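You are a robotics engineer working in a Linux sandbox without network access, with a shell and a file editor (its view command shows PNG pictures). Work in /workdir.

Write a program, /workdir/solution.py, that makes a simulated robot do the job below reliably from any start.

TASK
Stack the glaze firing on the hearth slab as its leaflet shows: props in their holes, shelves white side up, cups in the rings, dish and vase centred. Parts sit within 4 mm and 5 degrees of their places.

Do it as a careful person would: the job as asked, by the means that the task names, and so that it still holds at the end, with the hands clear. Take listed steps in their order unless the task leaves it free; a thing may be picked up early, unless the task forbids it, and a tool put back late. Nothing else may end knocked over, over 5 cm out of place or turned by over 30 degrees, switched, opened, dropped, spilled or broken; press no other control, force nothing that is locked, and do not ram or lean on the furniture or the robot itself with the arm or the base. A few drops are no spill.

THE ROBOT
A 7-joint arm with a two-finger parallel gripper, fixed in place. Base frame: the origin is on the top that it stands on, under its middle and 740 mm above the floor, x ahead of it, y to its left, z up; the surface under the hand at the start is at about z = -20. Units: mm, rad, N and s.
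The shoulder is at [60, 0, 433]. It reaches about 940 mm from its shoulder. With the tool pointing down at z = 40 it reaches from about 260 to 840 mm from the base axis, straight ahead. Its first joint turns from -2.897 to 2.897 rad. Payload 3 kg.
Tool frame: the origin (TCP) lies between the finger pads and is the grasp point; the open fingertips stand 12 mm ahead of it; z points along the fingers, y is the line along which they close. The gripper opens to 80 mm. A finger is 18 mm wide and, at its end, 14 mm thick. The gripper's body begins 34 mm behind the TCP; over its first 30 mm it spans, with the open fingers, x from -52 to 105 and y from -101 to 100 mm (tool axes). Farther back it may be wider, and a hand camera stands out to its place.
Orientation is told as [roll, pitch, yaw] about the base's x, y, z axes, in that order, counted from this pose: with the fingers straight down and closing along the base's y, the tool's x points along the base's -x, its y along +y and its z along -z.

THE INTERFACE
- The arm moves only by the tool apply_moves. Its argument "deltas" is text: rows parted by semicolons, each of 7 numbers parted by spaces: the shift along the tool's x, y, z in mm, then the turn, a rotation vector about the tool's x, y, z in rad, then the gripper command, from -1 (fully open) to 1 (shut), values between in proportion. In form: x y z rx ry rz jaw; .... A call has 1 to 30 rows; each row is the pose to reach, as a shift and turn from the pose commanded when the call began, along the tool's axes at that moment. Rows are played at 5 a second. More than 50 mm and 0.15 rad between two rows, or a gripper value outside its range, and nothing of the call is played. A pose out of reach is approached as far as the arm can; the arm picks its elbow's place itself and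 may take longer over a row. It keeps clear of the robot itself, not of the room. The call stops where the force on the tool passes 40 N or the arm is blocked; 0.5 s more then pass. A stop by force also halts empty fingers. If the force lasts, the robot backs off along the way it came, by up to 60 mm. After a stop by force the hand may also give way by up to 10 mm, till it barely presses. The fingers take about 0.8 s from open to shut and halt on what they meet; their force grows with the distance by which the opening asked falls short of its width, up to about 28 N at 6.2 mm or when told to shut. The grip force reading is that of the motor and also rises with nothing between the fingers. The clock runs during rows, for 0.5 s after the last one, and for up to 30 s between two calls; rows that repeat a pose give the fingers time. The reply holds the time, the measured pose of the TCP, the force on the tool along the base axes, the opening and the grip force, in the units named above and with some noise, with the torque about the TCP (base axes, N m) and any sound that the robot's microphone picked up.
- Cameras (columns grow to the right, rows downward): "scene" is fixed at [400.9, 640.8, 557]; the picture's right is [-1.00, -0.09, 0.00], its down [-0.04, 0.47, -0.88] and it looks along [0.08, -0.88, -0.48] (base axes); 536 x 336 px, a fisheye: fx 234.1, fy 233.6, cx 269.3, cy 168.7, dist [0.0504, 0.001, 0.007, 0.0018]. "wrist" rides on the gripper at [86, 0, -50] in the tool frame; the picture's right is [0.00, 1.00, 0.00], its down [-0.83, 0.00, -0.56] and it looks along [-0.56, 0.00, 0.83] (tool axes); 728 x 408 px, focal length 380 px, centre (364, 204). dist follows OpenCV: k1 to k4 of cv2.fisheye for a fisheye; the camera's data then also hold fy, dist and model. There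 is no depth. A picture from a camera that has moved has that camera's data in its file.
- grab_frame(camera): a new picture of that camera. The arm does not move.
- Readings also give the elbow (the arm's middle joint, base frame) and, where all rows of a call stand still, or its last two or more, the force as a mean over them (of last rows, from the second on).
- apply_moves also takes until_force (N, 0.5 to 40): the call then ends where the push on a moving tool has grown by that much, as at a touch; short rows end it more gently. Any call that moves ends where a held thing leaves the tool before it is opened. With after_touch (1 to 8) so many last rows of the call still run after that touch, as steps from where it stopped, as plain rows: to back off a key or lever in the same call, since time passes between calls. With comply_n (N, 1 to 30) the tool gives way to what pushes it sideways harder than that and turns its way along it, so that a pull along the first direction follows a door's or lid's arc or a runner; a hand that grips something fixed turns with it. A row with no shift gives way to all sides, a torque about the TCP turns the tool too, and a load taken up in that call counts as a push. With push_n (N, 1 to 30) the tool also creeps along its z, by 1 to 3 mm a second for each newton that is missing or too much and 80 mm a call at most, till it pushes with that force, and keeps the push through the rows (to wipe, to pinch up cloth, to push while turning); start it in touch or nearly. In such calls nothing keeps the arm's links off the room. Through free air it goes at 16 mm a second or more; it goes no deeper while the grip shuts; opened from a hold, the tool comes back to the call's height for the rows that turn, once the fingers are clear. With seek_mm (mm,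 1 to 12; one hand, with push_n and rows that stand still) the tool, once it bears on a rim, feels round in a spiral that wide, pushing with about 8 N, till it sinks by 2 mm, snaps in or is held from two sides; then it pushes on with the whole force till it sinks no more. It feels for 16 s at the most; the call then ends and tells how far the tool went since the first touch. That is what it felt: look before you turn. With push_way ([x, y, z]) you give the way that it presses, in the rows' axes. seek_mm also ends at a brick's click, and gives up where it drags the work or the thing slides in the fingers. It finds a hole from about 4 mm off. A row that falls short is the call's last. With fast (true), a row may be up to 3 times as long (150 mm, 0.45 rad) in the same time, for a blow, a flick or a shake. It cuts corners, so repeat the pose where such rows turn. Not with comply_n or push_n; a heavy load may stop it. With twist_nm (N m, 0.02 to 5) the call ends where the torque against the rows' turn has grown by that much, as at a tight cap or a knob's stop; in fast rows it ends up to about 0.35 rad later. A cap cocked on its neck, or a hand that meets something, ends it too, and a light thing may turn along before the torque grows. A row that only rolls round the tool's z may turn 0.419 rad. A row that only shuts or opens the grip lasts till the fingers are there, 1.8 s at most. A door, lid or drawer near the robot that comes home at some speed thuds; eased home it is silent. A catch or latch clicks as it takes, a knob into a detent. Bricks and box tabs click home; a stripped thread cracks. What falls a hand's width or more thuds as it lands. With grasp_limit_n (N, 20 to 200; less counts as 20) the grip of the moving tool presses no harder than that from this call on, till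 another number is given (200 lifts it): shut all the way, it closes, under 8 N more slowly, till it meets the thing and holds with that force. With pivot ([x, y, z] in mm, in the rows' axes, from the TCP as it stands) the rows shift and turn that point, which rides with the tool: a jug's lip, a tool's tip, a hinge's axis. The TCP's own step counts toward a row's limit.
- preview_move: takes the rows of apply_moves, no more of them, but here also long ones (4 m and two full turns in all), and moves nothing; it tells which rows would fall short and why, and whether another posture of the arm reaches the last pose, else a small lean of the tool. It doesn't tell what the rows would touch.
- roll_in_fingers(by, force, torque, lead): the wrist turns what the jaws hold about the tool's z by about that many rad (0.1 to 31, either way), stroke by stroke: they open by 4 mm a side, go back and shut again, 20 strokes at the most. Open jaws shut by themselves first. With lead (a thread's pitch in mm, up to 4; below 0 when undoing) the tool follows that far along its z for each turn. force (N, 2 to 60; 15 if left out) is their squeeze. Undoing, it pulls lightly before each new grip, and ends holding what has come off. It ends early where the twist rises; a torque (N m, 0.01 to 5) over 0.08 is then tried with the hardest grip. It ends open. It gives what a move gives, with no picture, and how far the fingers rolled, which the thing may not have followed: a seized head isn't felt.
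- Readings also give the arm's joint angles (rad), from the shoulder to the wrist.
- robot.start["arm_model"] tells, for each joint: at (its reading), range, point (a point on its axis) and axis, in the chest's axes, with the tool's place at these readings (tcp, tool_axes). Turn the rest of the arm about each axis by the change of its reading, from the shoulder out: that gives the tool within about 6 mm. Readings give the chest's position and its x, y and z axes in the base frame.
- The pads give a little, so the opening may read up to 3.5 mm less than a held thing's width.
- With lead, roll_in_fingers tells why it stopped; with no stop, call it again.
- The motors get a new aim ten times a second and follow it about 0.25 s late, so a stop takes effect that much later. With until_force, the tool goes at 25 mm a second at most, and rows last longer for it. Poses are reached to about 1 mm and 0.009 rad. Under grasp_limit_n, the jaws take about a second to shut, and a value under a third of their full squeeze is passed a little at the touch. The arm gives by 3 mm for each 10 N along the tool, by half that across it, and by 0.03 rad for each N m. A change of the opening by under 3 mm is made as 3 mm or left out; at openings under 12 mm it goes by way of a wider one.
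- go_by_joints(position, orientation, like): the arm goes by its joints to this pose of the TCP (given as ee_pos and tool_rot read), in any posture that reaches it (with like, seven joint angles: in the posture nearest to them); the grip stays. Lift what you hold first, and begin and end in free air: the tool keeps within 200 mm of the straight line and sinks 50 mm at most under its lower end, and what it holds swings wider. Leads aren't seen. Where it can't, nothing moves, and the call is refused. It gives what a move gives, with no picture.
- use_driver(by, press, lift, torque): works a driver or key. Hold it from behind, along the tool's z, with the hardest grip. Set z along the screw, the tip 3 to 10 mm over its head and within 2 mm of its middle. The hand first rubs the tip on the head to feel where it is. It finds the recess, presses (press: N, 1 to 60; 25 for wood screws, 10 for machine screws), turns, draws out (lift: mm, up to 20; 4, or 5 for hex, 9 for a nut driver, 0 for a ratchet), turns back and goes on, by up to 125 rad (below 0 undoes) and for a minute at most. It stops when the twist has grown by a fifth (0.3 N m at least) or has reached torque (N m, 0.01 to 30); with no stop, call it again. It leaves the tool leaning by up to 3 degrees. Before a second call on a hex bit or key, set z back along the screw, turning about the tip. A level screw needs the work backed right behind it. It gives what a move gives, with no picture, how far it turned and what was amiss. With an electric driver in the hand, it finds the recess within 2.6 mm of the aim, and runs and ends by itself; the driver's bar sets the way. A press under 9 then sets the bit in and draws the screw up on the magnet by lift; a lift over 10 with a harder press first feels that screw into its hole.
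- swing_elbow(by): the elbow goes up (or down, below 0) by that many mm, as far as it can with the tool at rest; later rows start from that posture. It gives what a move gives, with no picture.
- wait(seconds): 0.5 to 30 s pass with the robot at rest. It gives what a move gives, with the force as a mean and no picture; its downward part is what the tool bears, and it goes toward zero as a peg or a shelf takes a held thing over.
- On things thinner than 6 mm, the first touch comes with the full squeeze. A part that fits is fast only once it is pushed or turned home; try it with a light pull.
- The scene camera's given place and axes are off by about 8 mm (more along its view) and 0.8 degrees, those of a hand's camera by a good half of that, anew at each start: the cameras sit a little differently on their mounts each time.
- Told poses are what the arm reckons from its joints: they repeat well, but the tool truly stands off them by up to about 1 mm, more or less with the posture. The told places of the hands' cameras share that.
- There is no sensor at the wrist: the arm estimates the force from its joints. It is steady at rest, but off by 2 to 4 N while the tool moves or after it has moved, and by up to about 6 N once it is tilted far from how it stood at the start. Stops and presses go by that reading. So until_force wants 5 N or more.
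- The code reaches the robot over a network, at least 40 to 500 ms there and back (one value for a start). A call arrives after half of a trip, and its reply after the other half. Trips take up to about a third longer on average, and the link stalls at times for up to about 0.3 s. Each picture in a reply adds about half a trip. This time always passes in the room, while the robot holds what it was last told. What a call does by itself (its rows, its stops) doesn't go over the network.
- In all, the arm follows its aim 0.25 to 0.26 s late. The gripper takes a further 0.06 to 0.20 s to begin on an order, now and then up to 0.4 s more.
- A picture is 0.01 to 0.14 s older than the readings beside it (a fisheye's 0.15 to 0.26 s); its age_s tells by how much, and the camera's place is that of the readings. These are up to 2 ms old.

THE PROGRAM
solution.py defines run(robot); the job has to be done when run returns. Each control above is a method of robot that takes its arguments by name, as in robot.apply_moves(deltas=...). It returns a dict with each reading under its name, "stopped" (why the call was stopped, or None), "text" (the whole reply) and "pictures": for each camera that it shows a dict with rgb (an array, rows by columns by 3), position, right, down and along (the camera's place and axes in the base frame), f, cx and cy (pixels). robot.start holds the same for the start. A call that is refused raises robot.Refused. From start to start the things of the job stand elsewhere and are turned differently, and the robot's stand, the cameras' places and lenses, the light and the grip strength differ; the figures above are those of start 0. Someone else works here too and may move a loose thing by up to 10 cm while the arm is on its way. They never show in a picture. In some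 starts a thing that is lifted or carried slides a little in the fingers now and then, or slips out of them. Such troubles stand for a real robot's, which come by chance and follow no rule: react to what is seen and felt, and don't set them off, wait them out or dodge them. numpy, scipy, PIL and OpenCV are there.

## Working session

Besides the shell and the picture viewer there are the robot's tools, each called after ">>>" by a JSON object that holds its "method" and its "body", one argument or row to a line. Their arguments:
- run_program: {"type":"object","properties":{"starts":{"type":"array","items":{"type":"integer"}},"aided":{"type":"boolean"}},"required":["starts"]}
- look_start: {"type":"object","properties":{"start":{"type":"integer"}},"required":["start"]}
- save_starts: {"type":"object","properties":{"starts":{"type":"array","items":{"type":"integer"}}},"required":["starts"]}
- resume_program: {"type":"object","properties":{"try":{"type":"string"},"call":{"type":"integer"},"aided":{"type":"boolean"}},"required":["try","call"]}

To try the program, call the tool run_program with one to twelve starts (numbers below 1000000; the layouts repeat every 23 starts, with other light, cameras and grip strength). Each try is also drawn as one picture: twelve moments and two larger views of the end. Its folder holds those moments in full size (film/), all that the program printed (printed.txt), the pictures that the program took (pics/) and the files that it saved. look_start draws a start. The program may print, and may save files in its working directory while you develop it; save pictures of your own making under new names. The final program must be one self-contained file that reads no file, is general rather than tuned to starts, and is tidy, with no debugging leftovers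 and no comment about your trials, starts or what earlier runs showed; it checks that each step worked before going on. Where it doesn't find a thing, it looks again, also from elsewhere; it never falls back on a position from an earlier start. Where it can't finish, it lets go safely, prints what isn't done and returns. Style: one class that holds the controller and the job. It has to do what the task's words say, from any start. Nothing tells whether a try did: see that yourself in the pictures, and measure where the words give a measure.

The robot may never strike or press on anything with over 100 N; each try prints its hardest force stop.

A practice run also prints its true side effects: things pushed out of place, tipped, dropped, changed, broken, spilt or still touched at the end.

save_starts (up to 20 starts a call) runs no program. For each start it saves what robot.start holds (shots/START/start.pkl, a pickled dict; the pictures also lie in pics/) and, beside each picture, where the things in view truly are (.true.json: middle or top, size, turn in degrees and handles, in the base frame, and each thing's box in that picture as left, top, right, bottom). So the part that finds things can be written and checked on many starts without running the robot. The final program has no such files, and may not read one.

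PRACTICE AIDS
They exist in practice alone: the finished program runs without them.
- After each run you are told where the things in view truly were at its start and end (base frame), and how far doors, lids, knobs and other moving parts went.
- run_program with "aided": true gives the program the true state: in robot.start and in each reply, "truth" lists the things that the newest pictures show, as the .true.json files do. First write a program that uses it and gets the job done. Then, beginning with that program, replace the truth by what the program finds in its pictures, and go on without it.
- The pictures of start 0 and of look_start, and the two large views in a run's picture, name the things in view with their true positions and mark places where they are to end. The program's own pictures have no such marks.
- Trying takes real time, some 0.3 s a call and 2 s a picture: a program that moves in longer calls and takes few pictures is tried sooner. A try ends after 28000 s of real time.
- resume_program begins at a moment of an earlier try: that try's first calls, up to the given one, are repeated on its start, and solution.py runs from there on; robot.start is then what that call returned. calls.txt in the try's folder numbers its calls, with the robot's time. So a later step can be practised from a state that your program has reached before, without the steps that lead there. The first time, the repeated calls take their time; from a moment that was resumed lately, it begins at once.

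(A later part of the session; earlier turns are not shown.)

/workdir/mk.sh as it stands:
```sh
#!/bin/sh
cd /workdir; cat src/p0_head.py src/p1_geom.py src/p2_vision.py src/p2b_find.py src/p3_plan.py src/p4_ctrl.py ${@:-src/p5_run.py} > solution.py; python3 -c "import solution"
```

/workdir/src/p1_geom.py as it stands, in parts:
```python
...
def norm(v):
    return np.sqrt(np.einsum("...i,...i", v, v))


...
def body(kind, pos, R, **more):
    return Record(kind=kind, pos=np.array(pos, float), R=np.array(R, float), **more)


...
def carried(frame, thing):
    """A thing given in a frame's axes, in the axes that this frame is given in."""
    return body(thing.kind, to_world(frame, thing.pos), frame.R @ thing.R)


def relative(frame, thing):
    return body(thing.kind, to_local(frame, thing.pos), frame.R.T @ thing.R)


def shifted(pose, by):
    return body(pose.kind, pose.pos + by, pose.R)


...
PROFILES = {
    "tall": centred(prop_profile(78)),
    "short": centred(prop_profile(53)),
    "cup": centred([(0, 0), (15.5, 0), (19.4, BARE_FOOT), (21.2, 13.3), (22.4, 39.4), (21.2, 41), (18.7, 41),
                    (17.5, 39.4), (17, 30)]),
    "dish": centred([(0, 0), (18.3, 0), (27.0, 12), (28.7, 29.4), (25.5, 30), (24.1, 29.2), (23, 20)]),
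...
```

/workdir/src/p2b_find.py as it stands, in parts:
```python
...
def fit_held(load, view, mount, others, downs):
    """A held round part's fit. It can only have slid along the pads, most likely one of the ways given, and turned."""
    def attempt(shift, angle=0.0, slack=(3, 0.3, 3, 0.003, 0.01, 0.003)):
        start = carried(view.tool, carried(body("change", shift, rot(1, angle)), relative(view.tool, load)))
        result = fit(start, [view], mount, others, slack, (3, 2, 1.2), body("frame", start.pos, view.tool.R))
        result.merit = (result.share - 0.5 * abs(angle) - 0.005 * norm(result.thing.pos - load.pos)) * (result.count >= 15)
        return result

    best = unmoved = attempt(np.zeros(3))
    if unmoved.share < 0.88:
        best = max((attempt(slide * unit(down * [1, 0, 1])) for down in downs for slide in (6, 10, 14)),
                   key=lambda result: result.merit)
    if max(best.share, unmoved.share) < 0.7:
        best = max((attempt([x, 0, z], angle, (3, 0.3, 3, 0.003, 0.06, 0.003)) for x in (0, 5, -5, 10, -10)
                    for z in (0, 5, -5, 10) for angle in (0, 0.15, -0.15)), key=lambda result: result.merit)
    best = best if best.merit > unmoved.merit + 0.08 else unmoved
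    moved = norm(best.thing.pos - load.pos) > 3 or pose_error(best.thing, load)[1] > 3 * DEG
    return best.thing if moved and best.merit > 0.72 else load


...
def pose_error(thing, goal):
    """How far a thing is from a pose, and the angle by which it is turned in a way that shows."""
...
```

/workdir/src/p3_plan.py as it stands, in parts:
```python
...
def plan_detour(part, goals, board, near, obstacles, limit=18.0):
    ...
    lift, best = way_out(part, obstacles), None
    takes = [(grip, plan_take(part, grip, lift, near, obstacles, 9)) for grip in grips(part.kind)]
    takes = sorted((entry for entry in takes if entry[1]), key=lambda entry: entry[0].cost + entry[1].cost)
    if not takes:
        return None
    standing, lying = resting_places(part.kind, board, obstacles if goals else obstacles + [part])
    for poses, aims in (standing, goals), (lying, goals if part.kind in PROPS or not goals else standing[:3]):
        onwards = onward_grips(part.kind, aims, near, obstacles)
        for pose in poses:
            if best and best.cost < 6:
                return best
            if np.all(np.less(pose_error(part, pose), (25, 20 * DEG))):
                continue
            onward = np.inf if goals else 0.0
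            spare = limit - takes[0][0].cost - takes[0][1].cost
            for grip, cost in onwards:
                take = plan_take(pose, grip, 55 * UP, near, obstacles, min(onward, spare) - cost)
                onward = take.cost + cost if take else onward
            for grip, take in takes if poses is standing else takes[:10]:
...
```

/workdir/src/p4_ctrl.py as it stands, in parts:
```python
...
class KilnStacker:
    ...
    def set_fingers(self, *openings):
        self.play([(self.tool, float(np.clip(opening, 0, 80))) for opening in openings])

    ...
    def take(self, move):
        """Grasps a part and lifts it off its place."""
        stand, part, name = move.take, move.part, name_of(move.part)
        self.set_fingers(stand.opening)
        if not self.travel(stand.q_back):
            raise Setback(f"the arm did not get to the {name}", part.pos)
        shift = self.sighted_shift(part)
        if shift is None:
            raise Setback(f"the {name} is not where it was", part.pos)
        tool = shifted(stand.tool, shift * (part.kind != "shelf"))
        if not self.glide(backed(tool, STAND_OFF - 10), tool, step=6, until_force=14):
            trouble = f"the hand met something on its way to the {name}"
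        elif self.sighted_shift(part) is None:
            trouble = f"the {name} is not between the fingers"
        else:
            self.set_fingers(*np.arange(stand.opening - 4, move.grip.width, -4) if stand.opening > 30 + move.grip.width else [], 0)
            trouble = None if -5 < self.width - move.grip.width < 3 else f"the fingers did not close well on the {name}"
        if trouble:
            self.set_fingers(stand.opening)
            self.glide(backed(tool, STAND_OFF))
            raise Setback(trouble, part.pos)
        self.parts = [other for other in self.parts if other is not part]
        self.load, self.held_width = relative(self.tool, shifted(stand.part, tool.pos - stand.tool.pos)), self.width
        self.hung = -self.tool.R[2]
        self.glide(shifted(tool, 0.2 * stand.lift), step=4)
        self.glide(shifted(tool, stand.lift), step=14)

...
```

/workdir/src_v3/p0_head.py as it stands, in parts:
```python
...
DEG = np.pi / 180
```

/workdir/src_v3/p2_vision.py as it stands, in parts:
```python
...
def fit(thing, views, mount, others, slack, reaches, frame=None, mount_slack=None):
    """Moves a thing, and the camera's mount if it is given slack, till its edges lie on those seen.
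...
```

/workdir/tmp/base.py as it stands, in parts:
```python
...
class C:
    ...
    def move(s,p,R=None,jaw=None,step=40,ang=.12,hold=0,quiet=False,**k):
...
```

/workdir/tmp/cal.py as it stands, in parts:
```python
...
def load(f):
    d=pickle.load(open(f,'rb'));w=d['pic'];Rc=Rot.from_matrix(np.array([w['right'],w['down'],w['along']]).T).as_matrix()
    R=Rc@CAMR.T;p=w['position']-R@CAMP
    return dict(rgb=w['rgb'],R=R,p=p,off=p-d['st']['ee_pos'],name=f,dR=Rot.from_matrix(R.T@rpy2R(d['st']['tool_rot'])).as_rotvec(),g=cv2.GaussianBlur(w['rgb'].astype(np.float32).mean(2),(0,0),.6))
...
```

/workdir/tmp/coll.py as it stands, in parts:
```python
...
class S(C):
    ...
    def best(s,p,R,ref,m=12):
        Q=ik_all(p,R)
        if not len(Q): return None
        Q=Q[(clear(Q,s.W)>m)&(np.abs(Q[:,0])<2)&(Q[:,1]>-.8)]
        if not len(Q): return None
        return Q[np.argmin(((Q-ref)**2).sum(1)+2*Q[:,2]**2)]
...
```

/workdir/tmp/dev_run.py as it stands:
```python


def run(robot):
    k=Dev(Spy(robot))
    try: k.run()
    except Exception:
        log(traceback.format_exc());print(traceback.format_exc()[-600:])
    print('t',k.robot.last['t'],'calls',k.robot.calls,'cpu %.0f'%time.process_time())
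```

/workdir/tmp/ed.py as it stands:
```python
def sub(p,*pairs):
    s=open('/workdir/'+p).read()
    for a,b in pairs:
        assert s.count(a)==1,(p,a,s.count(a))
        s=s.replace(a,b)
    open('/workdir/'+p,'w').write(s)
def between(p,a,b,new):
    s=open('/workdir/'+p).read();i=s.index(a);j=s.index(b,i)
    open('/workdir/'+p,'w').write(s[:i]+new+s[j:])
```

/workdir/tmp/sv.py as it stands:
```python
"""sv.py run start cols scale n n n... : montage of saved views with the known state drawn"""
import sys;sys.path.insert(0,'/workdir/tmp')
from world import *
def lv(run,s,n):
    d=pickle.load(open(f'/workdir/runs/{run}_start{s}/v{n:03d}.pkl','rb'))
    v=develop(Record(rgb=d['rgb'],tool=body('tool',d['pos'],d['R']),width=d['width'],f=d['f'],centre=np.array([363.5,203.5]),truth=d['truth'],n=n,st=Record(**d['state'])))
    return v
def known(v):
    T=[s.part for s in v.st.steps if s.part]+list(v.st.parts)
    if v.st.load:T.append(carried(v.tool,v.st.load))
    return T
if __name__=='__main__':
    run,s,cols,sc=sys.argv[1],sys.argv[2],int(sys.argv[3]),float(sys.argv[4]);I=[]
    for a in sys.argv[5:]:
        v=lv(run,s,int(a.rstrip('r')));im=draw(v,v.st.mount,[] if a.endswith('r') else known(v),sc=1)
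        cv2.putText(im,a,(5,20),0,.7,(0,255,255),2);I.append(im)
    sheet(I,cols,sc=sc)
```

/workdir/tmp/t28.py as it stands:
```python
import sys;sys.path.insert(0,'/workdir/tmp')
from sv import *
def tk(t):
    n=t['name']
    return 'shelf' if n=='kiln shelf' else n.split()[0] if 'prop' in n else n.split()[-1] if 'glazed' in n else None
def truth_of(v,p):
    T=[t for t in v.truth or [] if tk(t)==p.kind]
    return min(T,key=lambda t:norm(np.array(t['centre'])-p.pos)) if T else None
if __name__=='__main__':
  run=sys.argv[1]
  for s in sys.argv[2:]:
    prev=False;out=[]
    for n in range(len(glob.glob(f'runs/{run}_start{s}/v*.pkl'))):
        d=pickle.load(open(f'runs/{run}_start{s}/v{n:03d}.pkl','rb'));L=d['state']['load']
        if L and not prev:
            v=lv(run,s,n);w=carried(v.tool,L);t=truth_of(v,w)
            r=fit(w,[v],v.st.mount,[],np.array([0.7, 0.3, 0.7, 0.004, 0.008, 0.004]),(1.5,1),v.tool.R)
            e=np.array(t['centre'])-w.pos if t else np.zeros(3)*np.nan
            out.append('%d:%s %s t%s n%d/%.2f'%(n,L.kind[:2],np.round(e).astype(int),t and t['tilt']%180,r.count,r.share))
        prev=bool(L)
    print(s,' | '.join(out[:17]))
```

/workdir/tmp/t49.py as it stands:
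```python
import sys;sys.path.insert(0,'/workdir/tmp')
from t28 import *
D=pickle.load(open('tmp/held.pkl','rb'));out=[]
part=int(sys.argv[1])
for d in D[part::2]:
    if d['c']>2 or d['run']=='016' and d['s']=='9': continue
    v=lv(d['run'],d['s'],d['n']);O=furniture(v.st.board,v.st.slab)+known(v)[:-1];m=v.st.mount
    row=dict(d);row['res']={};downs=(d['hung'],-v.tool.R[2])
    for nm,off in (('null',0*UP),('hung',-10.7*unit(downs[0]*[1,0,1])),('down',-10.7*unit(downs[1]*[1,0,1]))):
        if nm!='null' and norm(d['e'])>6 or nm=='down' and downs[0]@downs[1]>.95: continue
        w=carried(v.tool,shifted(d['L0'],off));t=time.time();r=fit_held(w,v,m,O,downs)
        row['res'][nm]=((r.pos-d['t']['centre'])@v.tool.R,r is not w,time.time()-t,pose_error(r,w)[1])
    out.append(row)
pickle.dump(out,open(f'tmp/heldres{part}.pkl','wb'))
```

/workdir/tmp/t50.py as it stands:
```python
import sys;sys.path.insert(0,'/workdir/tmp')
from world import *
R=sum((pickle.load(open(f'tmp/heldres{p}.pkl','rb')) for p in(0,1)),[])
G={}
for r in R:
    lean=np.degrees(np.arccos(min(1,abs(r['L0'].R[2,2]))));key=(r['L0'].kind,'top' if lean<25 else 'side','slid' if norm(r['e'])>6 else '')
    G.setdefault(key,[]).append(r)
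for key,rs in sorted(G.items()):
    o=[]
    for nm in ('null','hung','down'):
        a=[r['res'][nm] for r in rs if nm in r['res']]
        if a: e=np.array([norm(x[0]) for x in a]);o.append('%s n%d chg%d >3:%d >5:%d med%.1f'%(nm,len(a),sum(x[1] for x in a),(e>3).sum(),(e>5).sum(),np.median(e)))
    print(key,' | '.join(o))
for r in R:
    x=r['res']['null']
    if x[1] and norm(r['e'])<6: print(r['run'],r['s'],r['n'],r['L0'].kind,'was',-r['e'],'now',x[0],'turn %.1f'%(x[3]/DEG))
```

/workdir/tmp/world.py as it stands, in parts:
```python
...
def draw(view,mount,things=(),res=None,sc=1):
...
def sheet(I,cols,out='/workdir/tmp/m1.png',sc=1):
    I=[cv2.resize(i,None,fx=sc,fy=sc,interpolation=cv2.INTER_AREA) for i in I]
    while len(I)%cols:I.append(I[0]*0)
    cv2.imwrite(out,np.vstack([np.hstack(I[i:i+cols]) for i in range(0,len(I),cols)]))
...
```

View /workdir/tmp/m1.png

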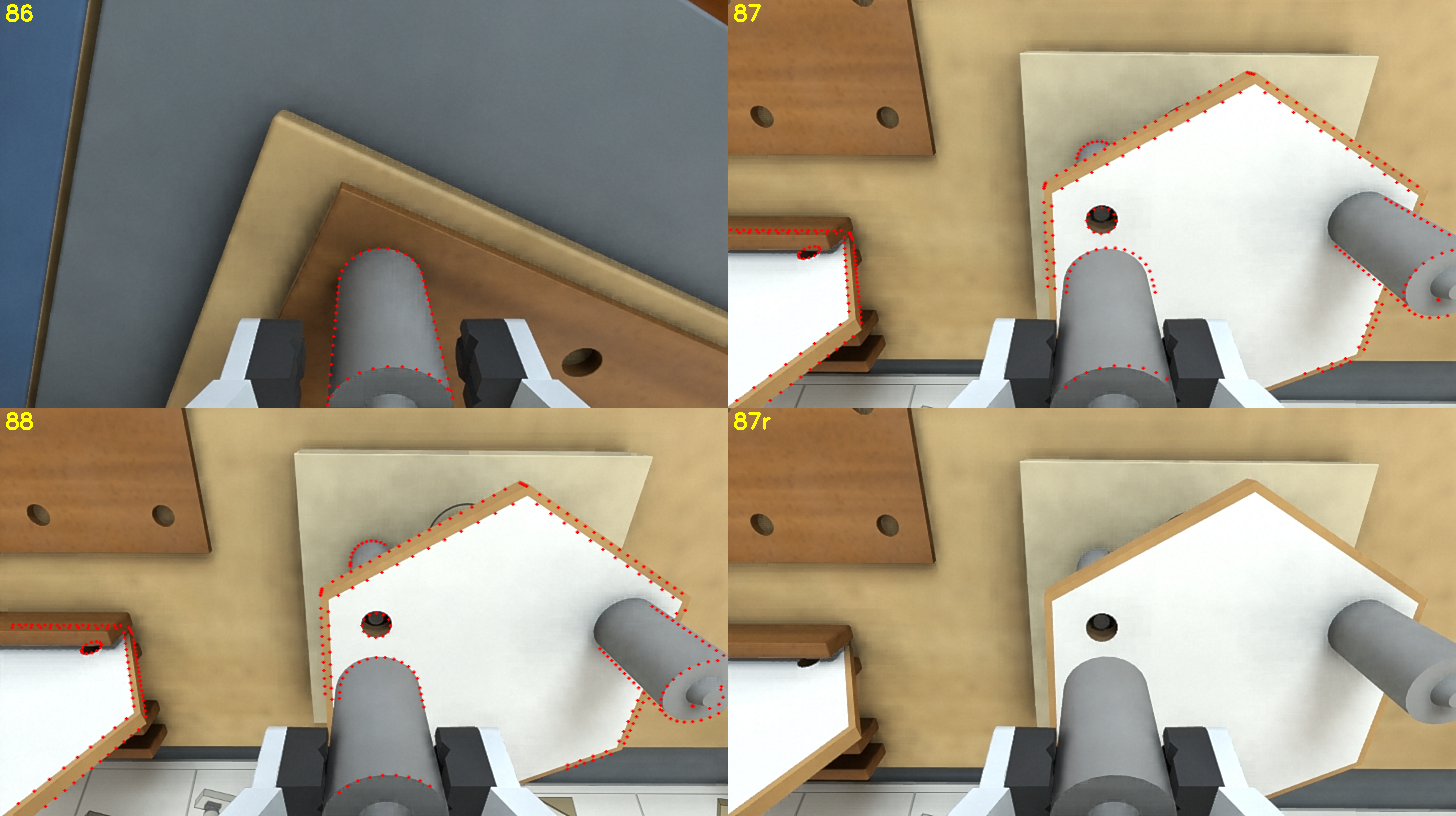

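```bash
cd /workdir; export OMP_NUM_THREADS=1; python3 - <<'E'
import sys;sys.path.insert(0,'/workdir/tmp')
from world import *
D=pickle.load(open('tmp/held.pkl','rb'))
for run in ('017','018'):
  for kind in PROFILES:
    d=[x for x in D if x['run']==run and x['L0'].kind==kind and x['c']==1 and norm(x['e'])<6]
    y=np.array([x['L0'].pos[1] for x in d]);e=np.array([x['e'][1] for x in d]);ay=np.array([x['L0'].R[1,2] for x in d])
    print(run,kind,len(d),'y sd %.2f max %.2f'%(y.std(),abs(y).max()),'err rms now %.2f'%np.sqrt((e**2).mean()),'centred %.2f'%np.sqrt(((e+y)**2).mean()),'axis y %.2f deg'%(ay.std()/DEG))
E
```

```text
017 tall 43 y sd 0.50 max 1.82 err rms now 0.73 centred 0.52 axis y 0.19 deg
017 short 31 y sd 0.45 max 1.17 err rms now 0.65 centred 0.49 axis y 0.13 deg
017 cup 39 y sd 0.25 max 0.55 err rms now 0.57 centred 0.52 axis y 0.17 deg
017 dish 8 y sd 0.22 max 0.31 err rms now 0.77 centred 0.63 axis y 0.18 deg
017 vase 8 y sd 0.42 max 0.79 err rms now 0.78 centred 0.35 axis y 0.20 deg
018 tall 40 y sd 0.38 max 0.92 err rms now 0.75 centred 0.60 axis y 0.16 deg
018 short 33 y sd 0.41 max 1.05 err rms now 0.62 centred 0.56 axis y 0.16 deg
018 cup 53 y sd 0.46 max 1.48 err rms now 0.66 centred 0.51 axis y 0.18 deg
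018 dish 11 y sd 0.33 max 0.59 err rms now 0.55 centred 0.53 axis y 0.16 deg
018 vase 11 y sd 0.26 max 0.57 err rms now 0.54 centred 0.52 axis y 0.16 deg
```

```bash
cd /workdir; export OMP_NUM_THREADS=1; cat > tmp/e3.py <<'E'
import sys;sys.path.insert(0,'/workdir/tmp')
from ed import *
sub('src/p2b_find.py',('norm(best.thing.pos - load.pos) > 3 or pose_error(best.thing, load)[1] > 3 * DEG','norm(best.thing.pos - load.pos) > 4.5 or pose_error(best.thing, load)[1] > 5 * DEG'),
('(3, 0.3, 3, 0.003, 0.01, 0.003)','(3, 0.5, 3, 0.003, 0.01, 0.003)'),('(3, 0.3, 3, 0.003, 0.06, 0.003)','(3, 0.5, 3, 0.003, 0.06, 0.003)'))
sub('src/p4_ctrl.py',('''        self.load, self.held_width = relative(self.tool, shifted(stand.part, tool.pos - stand.tool.pos)), self.width
        self.hung = -self.tool.R[2]
''','''        self.load = relative(self.tool, shifted(stand.part, tool.pos - stand.tool.pos))
        self.load.pos[1] = 0.0  # the fingers centre what they close on
        self.held_width, self.hung = self.width, -self.tool.R[2]
'''),
('''            self.set_fingers(*np.arange(stand.opening - 4, move.grip.width, -4) if stand.opening > 30 + move.grip.width else [], 0)
''','''            slowly = np.arange(stand.opening - 4, move.grip.width, -4) if stand.opening > move.grip.width + 30 else []
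            self.set_fingers(*slowly, 0)
'''))
E
python3 tmp/e3.py; ./mk.sh; sed -i "s/    row=dict(d);row\['res'\]/    d['L0'].pos[1]=0;row=dict(d);row['res']/" tmp/t49.py; (python3 tmp/t49.py 0 & python3 tmp/t49.py 1; wait); python3 tmp/t50.py
```

```text
('cup', 'side', '') null n62 chg0 >3:3 >5:0 med1.2 | hung n62 chg60 >3:31 >5:3 med3.0 | down n18 chg18 >3:4 >5:0 med2.0
('cup', 'top', '') null n154 chg0 >3:0 >5:0 med1.1 | hung n154 chg150 >3:12 >5:4 med1.3
('dish', 'side', '') null n4 chg0 >3:0 >5:0 med1.0 | hung n4 chg2 >3:2 >5:2 med6.9 | down n4 chg2 >3:2 >5:2 med7.0
('dish', 'top', '') null n144 chg0 >3:0 >5:0 med1.3 | hung n144 chg142 >3:7 >5:2 med1.7
('dish', 'top', 'slid') null n2 chg2 >3:0 >5:0 med1.9
('short', 'side', '') null n62 chg0 >3:0 >5:0 med1.1 | hung n62 chg51 >3:15 >5:12 med1.5 | down n62 chg52 >3:14 >5:12 med1.3
('short', 'top', '') null n94 chg0 >3:0 >5:0 med0.8 | hung n94 chg94 >3:0 >5:0 med1.0
('short', 'top', 'slid') null n4 chg4 >3:0 >5:0 med0.6
('tall', 'side', '') null n78 chg2 >3:2 >5:2 med1.0 | hung n78 chg75 >3:9 >5:6 med1.4 | down n62 chg60 >3:9 >5:6 med1.4
('tall', 'top', '') null n112 chg0 >3:0 >5:0 med0.8 | hung n112 chg112 >3:0 >5:0 med0.9 | down n4 chg4 >3:0 >5:0 med0.5
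('tall', 'top', 'slid') null n2 chg2 >3:0 >5:0 med1.3
('vase', 'side', '') null n4 chg0 >3:0 >5:0 med1.5 | hung n4 chg4 >3:0 >5:0 med1.6
('vase', 'top', '') null n36 chg0 >3:0 >5:0 med0.8 | hung n36 chg36 >3:0 >5:0 med1.0
018 41 21 tall was [ 0.96 -0.64 -0.53] now [ 2.47  0.19 -5.05] turn 0.1
018 41 22 tall was [ 0.69 -0.82 -0.82] now [ 2.14  0.01 -5.25] turn 0.0
```

```bash
cd /workdir; export OMP_NUM_THREADS=1; python3 - <<'E'
import sys;sys.path.insert(0,'/workdir/tmp')
from t28 import *
R=sum((pickle.load(open(f'tmp/heldres{p}.pkl','rb')) for p in(0,1)),[])
I=[]
for r in R:
    bad=[nm for nm,x in r['res'].items() if norm(x[0])>5 and norm(r['e'])<6]
    if bad and r['c']==1:
        v=lv(r['run'],r['s'],r['n']);w=carried(v.tool,r['L0']);f=fit(w,[v],v.st.mount,[],(3,.5,3,.003,.01,.003),(3,2,1.2),body('f',w.pos,v.tool.R))
        print(r['run'],r['s'],r['n'],r['L0'].kind,bad,'n%d s%.2f'%(f.count,f.share),r['L0'].pos,r['L0'].R[:,2],[r['res'][b][0] for b in bad])
        if len(I)<9: I.append(draw(v,v.st.mount,[w]))
sheet(I,3,sc=.66)
E
```

```text
017 28 54 cup ['hung'] n47 s0.59 [ 5.26  0.   14.91] [-0.35 -0.   -0.94] [array([-5.46, -0.27, -9.86])]
017 29 44 tall ['hung', 'down'] n11 s1.00 [-22.1    0.    20.09] [ 0.87 -0.   -0.5 ] [array([ 1.29, -0.39, -8.27]), array([ 9.53, -0.3 , -5.69])]
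018 41 21 tall ['null', 'down'] n44 s0.90 [15.22  0.   14.62] [-0.87 -0.   -0.5 ] [array([ 2.47,  0.19, -5.05]), array([ 2.47,  0.19, -5.05])]
018 43 36 cup ['hung'] n77 s0.75 [12.53  0.    2.03] [0.98 0.01 0.17] [array([  3.39,   0.61, -10.09])]
017 37 72 short ['hung', 'down'] n52 s0.70 [12.75  0.    6.42] [-0.98 -0.   -0.17] [array([  2.67,  -0.64, -12.74]), array([-9.63, -0.64, -4.03])]
017 45 28 tall ['hung'] n9 s1.00 [-24.66   0.     7.77] [ 0.99  0.   -0.17] [array([ -0.82,   0.74, -10.63])]
018 26 65 short ['hung', 'down'] n10 s1.00 [-12.56   0.    12.01] [ 0.94 -0.01 -0.35] [array([ -3.17,  -0.59, -10.65]), array([ 3.26, -0.57, -4.08])]
018 28 76 short ['down'] n44 s0.78 [ 6.25  0.   10.85] [-0.87  0.   -0.5 ] [array([-10.35,  -1.12,  -5.53])]
018 29 39 tall ['hung', 'down'] n11 s0.91 [-22.16   0.    20.26] [ 0.87 -0.   -0.5 ] [array([ 3.52, -0.11, -6.37]), array([ 9.48, -0.08, -5.88])]
```

View /workdir/tmp/m1.png

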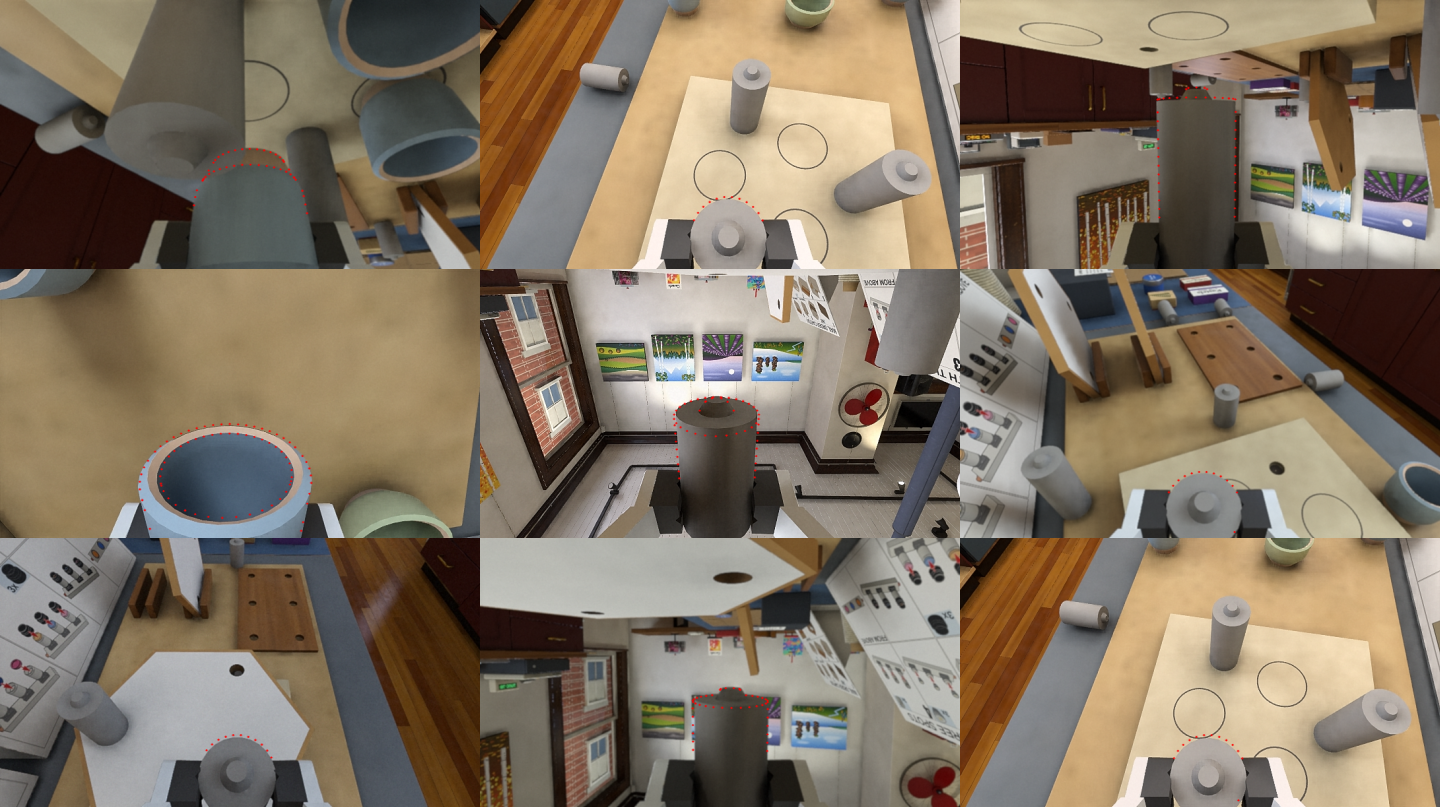

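```bash
cd /workdir; export OMP_NUM_THREADS=1; python3 - <<'E'
import sys;sys.path.insert(0,'/workdir/tmp')
from ed import *
sub('src/p2b_find.py',('load.pos) > 4.5 or','load.pos) > 6 or'))
E
./mk.sh; (timeout 570 python3 tmp/t23.py 0 1 2 3 4 5 6 7 8 9 10 11 > tmp/o1.txt & timeout 570 python3 tmp/t23.py 12 13 14 15 16 17 18 19 20 21 22 > tmp/o2.txt; wait); cat tmp/o1.txt tmp/o2.txt | cut -c1-170
```

```text
== 0
    detour tall [   6. -204.   -6.] lean90 d[4. 0. 7.] c5.8(t0.3 p0.3) tooltilt 1/0 to [-165.   55.    6.] [-0.71 -0.71  0.  ] 109s
     3.6 0.4 0.3 0.6 0.6 0.4 5.0/9/0.2/y133 4.3 0.9 1.2 0.9 1.9/0/0.9/y48 0.8 139s
== 1
    detour cup [-440.   54.    1.] lean90 d[0. 0. 4.] c6.4(t0.4 p0.2) tooltilt 1/0 to [-180.  -80.   14.] [-0.97  0.26  0.  ] 25s
    cup [-180.  -80.   14.] lean40 d[ 4.  0. 10.] c5.9(t0.8 p3.8) tooltilt 51/40
     4.1 0.4 0.2 5.9 0.7 1.1 5.5/9/0.7/y133 4.0 3.5 1.5 1.0 2.1/0/0.7/y48 0.7 54s
== 2
    detour tall [244.   3.  26.] lean80 d[ 7.  0. 26.] c7.4(t1.6 p0.3) tooltilt 33/10 to [-285.  100.    6.] [ 0.97 -0.26  0.  ] 94s
     3.6 4.6 0.4 0.5 0.8 2.7 6.4/11/2.3/y133 4.4 1.0 1.2 0.6 1.8/0/0.9/y48 0.9 114s
== 3
    short [ 435. -160.   -6.] lean80 d[ 7.  0. 15.] c7.5(t3.5 p1.9) tooltilt 15/80
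     0.2 0.3 0.9 0.4 0.6 0.6 5.5/9/0.7/y133 3.1 0.5 7.5 1.0 2.0/0/0.7/y48 0.7 86s
== 4
    detour short [  92. -127.   19.] lean10 d[ 0.  0. 14.] c0.6(t0.1 p0.3) tooltilt 10/10 to [165. 100.  18.] [0. 0. 1.] 6s
    detour tall [ 126. -195.   -6.] lean100 d[7. 0. 6.] c6.8(t0.5 p0.4) tooltilt 10/10 to [-315.   10.    6.] [0.26 0.97 0.  ] 45s
     0.2 0.9 3.4 0.6 0.6 0.9 5.2/9/0.7/y133 1.3 1.1 0.4 1.1 2.0/0/0.9/y48 0.7 76s
== 5
    detour tall [ 294. -209.   -6.] lean70 d[ 7.  0. 27.] c9.4(t2.6 p0.7) tooltilt 21/20 to [165. 100.   6.] [-0.97  0.26  0.  ] 40s
     0.3 0.4 3.8 0.6 0.5 2.2 5.0/9/0.2/y133 4.0 4.6 0.7 0.7 1.8/0/0.9/y48 0.7 66s
== 12
    detour cup [-441.   38.    0.] lean90 d[ 4.  0. 10.] c5.3(t0.5 p0.2) tooltilt 10/10 to [-195.   10.   14.] [-0.97 -0.26  0.  ] 28s
    cup [-195.   10.   14.] lean60 d[6. 0. 8.] c6.7(t0.9 p4.1) tooltilt 31/60
    cup [-393. -113.   13.] lean30 d[ 3.  0. 11.] c5.9(t1.2 p3.7) tooltilt 30/30
     4.0 4.7 4.0 6.7 0.8 5.9 5.1/9/0.2/y133 4.0 1.1 0.4 0.8 1.8/0/0.7/y48 0.7 55s
== 13
     3.6 3.1 0.4 0.6 0.6 0.6 5.2/9/0.7/y133 4.6 4.5 4.6 2.1 1.8/0/0.9/y48 0.9 27s
== 14
    detour tall [ 221. -198.   -6.] lean90 d[ 4.  0. 25.] c8.5(t3.0 p0.3) tooltilt 1/0 to [-195.  -20.    6.] [-0.26 -0.97  0.  ] 44s
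     0.3 0.2 3.7 0.7 0.7 0.7 5.0/9/0.2/y133 4.1 3.9 0.5 0.8 1.8/0/0.9/y48 0.8 241s
== 15
    detour cup [-196. -205.    1.] lean100 d[  0.   0. -12.] c9.5(t1.0 p0.4) tooltilt 13/10 to [-165.  100.   14.] [-0.97 -0.26  0.  ] 30s
    detour cup [-165.  100.   14.] lean60 d[ 6.  0. 19.] c6.3(t0.8 p2.6) tooltilt 30/60 to [150.  10.  12.] [0. 0. 1.] 15s
     3.2 0.4 0.1 0.7 0.5 0.7 5.0/9/0.2/y133 3.0 0.5 1.1 1.0 2.4/0/0.9/y48 0.8 71s
== 16
     4.5 0.7 0.2 2.5 1.1 0.8 6.5/11/2.3/y133 2.0 0.2 1.1 0.6 2.0/0/0.9/y48 0.7 23s
== 17
    detour tall [  84. -205.   -6.] lean100 d[7. 0. 6.] c6.2(t0.4 p0.2) tooltilt 10/10 to [-270.  -35.    6.] [-0.26 -0.97  0.  ] 117s
     3.2 0.5 0.2 0.4 2.3 1.0 5.2/9/0.7/y133 3.8 0.5 0.7 1.1 1.9/0/0.7/y48 0.7 145s
```

```bash
cd /workdir; export OMP_NUM_THREADS=1; python3 - <<'E'
import sys;sys.path.insert(0,'/workdir/tmp')
from ed import *
sub('src/p3_plan.py',('''        for pose in poses:
            if best and best.cost < 6:
''','''        for tried, pose in enumerate(poses):
            if best and best.cost < 6 + 0.2 * tried:
'''))
E
./mk.sh; (timeout 570 python3 tmp/t23.py 6 7 8 9 10 11 > tmp/o1.txt & timeout 570 python3 tmp/t23.py 18 19 20 21 22 > tmp/o2.txt; wait); cat tmp/o1.txt tmp/o2.txt | cut -c1-170
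```

```text
== 6
    detour tall [451. -16.  -6.] lean90 d[ 7.  0. 17.] c11.1(t4.1 p0.4) tooltilt 10/0 to [-180.  100.    6.] [0.26 0.97 0.  ] 34s
     0.5 0.9 4.7 0.6 0.7 0.5 4.7/9/0.2/y133 4.4 1.3 0.3 0.6 1.9/0/0.2/y48 0.6 212s
== 7
     3.6 0.3 0.3 0.6 0.7 3.0 6.0/11/0.7/y133 4.4 3.9 0.6 0.6 2.2/0/0.9/y48 1.1 24s
== 8
    detour tall [ 145. -210.   -6.] lean70 d[7. 0. 9.] c6.9(t1.8 p2.9) tooltilt 21/70 to [-330.  100.   31.] [0. 0. 1.] 39s
     0.2 0.4 0.5 0.5 0.7 0.7 4.9/9/0.2/y133 4.9 0.5 0.4 2.2 1.9/0/0.9/y48 0.7 244s
== 9
     0.3 0.2 0.3 0.7 0.8 0.6 5.2/9/0.7/y133 0.7 0.5 0.6 0.7 1.8/0/0.9/y48 3.7 33s
== 10
    detour cup [-317. -100.   12.] lean40 d[ 3.  0. 14.] c5.3(t2.5 p1.0) tooltilt 40/40 to [165. 100.  12.] [0. 0. 1.] 3s
     1.6 3.6 0.4 0.6 0.6 1.0 6.2/9/2.5/y133 3.9 3.2 0.9 0.6 1.8/0/0.9/y48 1.1 29s
== 18
    cup [-383. -135.   12.] lean40 d[ 4.  0. 10.] c6.7(t1.7 p3.8) tooltilt 40/40
     3.5 0.6 0.4 0.9 0.8 6.7 5.2/9/0.2/y133 4.3 0.5 0.3 0.8 1.9/0/0.7/y48 0.7 35s
== 19
    detour cup [-202. -209.    0.] lean110 d[  7.   0. -15.] c7.5(t1.2 p0.6) tooltilt 24/22 to [-195.  100.   14.] [0.97 0.26 0.  ] 28s
    cup [-195.  100.   14.] lean60 d[6. 0. 8.] c6.1(t0.8 p3.5) tooltilt 30/60
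     0.3 0.4 0.3 6.1 0.7 0.7 5.5/9/0.7/y133 2.0 0.6 0.5 0.8 1.8/0/0.7/y48 2.9 59s
== 20
    detour cup [ -73. -205.    1.] lean100 d[ 0.  0. 10.] c6.1(t0.4 p0.4) tooltilt 13/10 to [-195.   40.   14.] [-0.71 -0.71  0.  ] 23s
    cup [-195.   40.   14.] lean60 d[6. 0. 8.] c6.1(t0.4 p3.9) tooltilt 30/60
     0.3 0.3 0.5 6.1 0.7 0.6 4.8/9/0.2/y133 3.8 4.2 0.6 0.7 2.0/0/0.7/y48 0.7 48s
== 21
     3.6 0.6 0.2 0.3 0.6 0.7 5.5/9/0.7/y133 3.7 3.8 0.5 4.0 1.8/0/0.9/y48 2.3 27s
== 22
    detour tall [312.   2.  26.] lean90 d[ 4.  0. 17.] c6.5(t0.9 p0.4) tooltilt 47/0 to [-195.  100.    6.] [-0.71 -0.71  0.  ] 93s
     3.6 4.3 0.6 0.6 1.1 0.6 6.1/11/0.7/y133 3.1 3.8 1.2 1.0 2.2/0/0.9/y48 0.8 115s
```

```bash
cd /workdir; ./mk.sh tmp/dev_lib.py tmp/dev_run.py; rm -f log.txt
```

```text
(no output)
```

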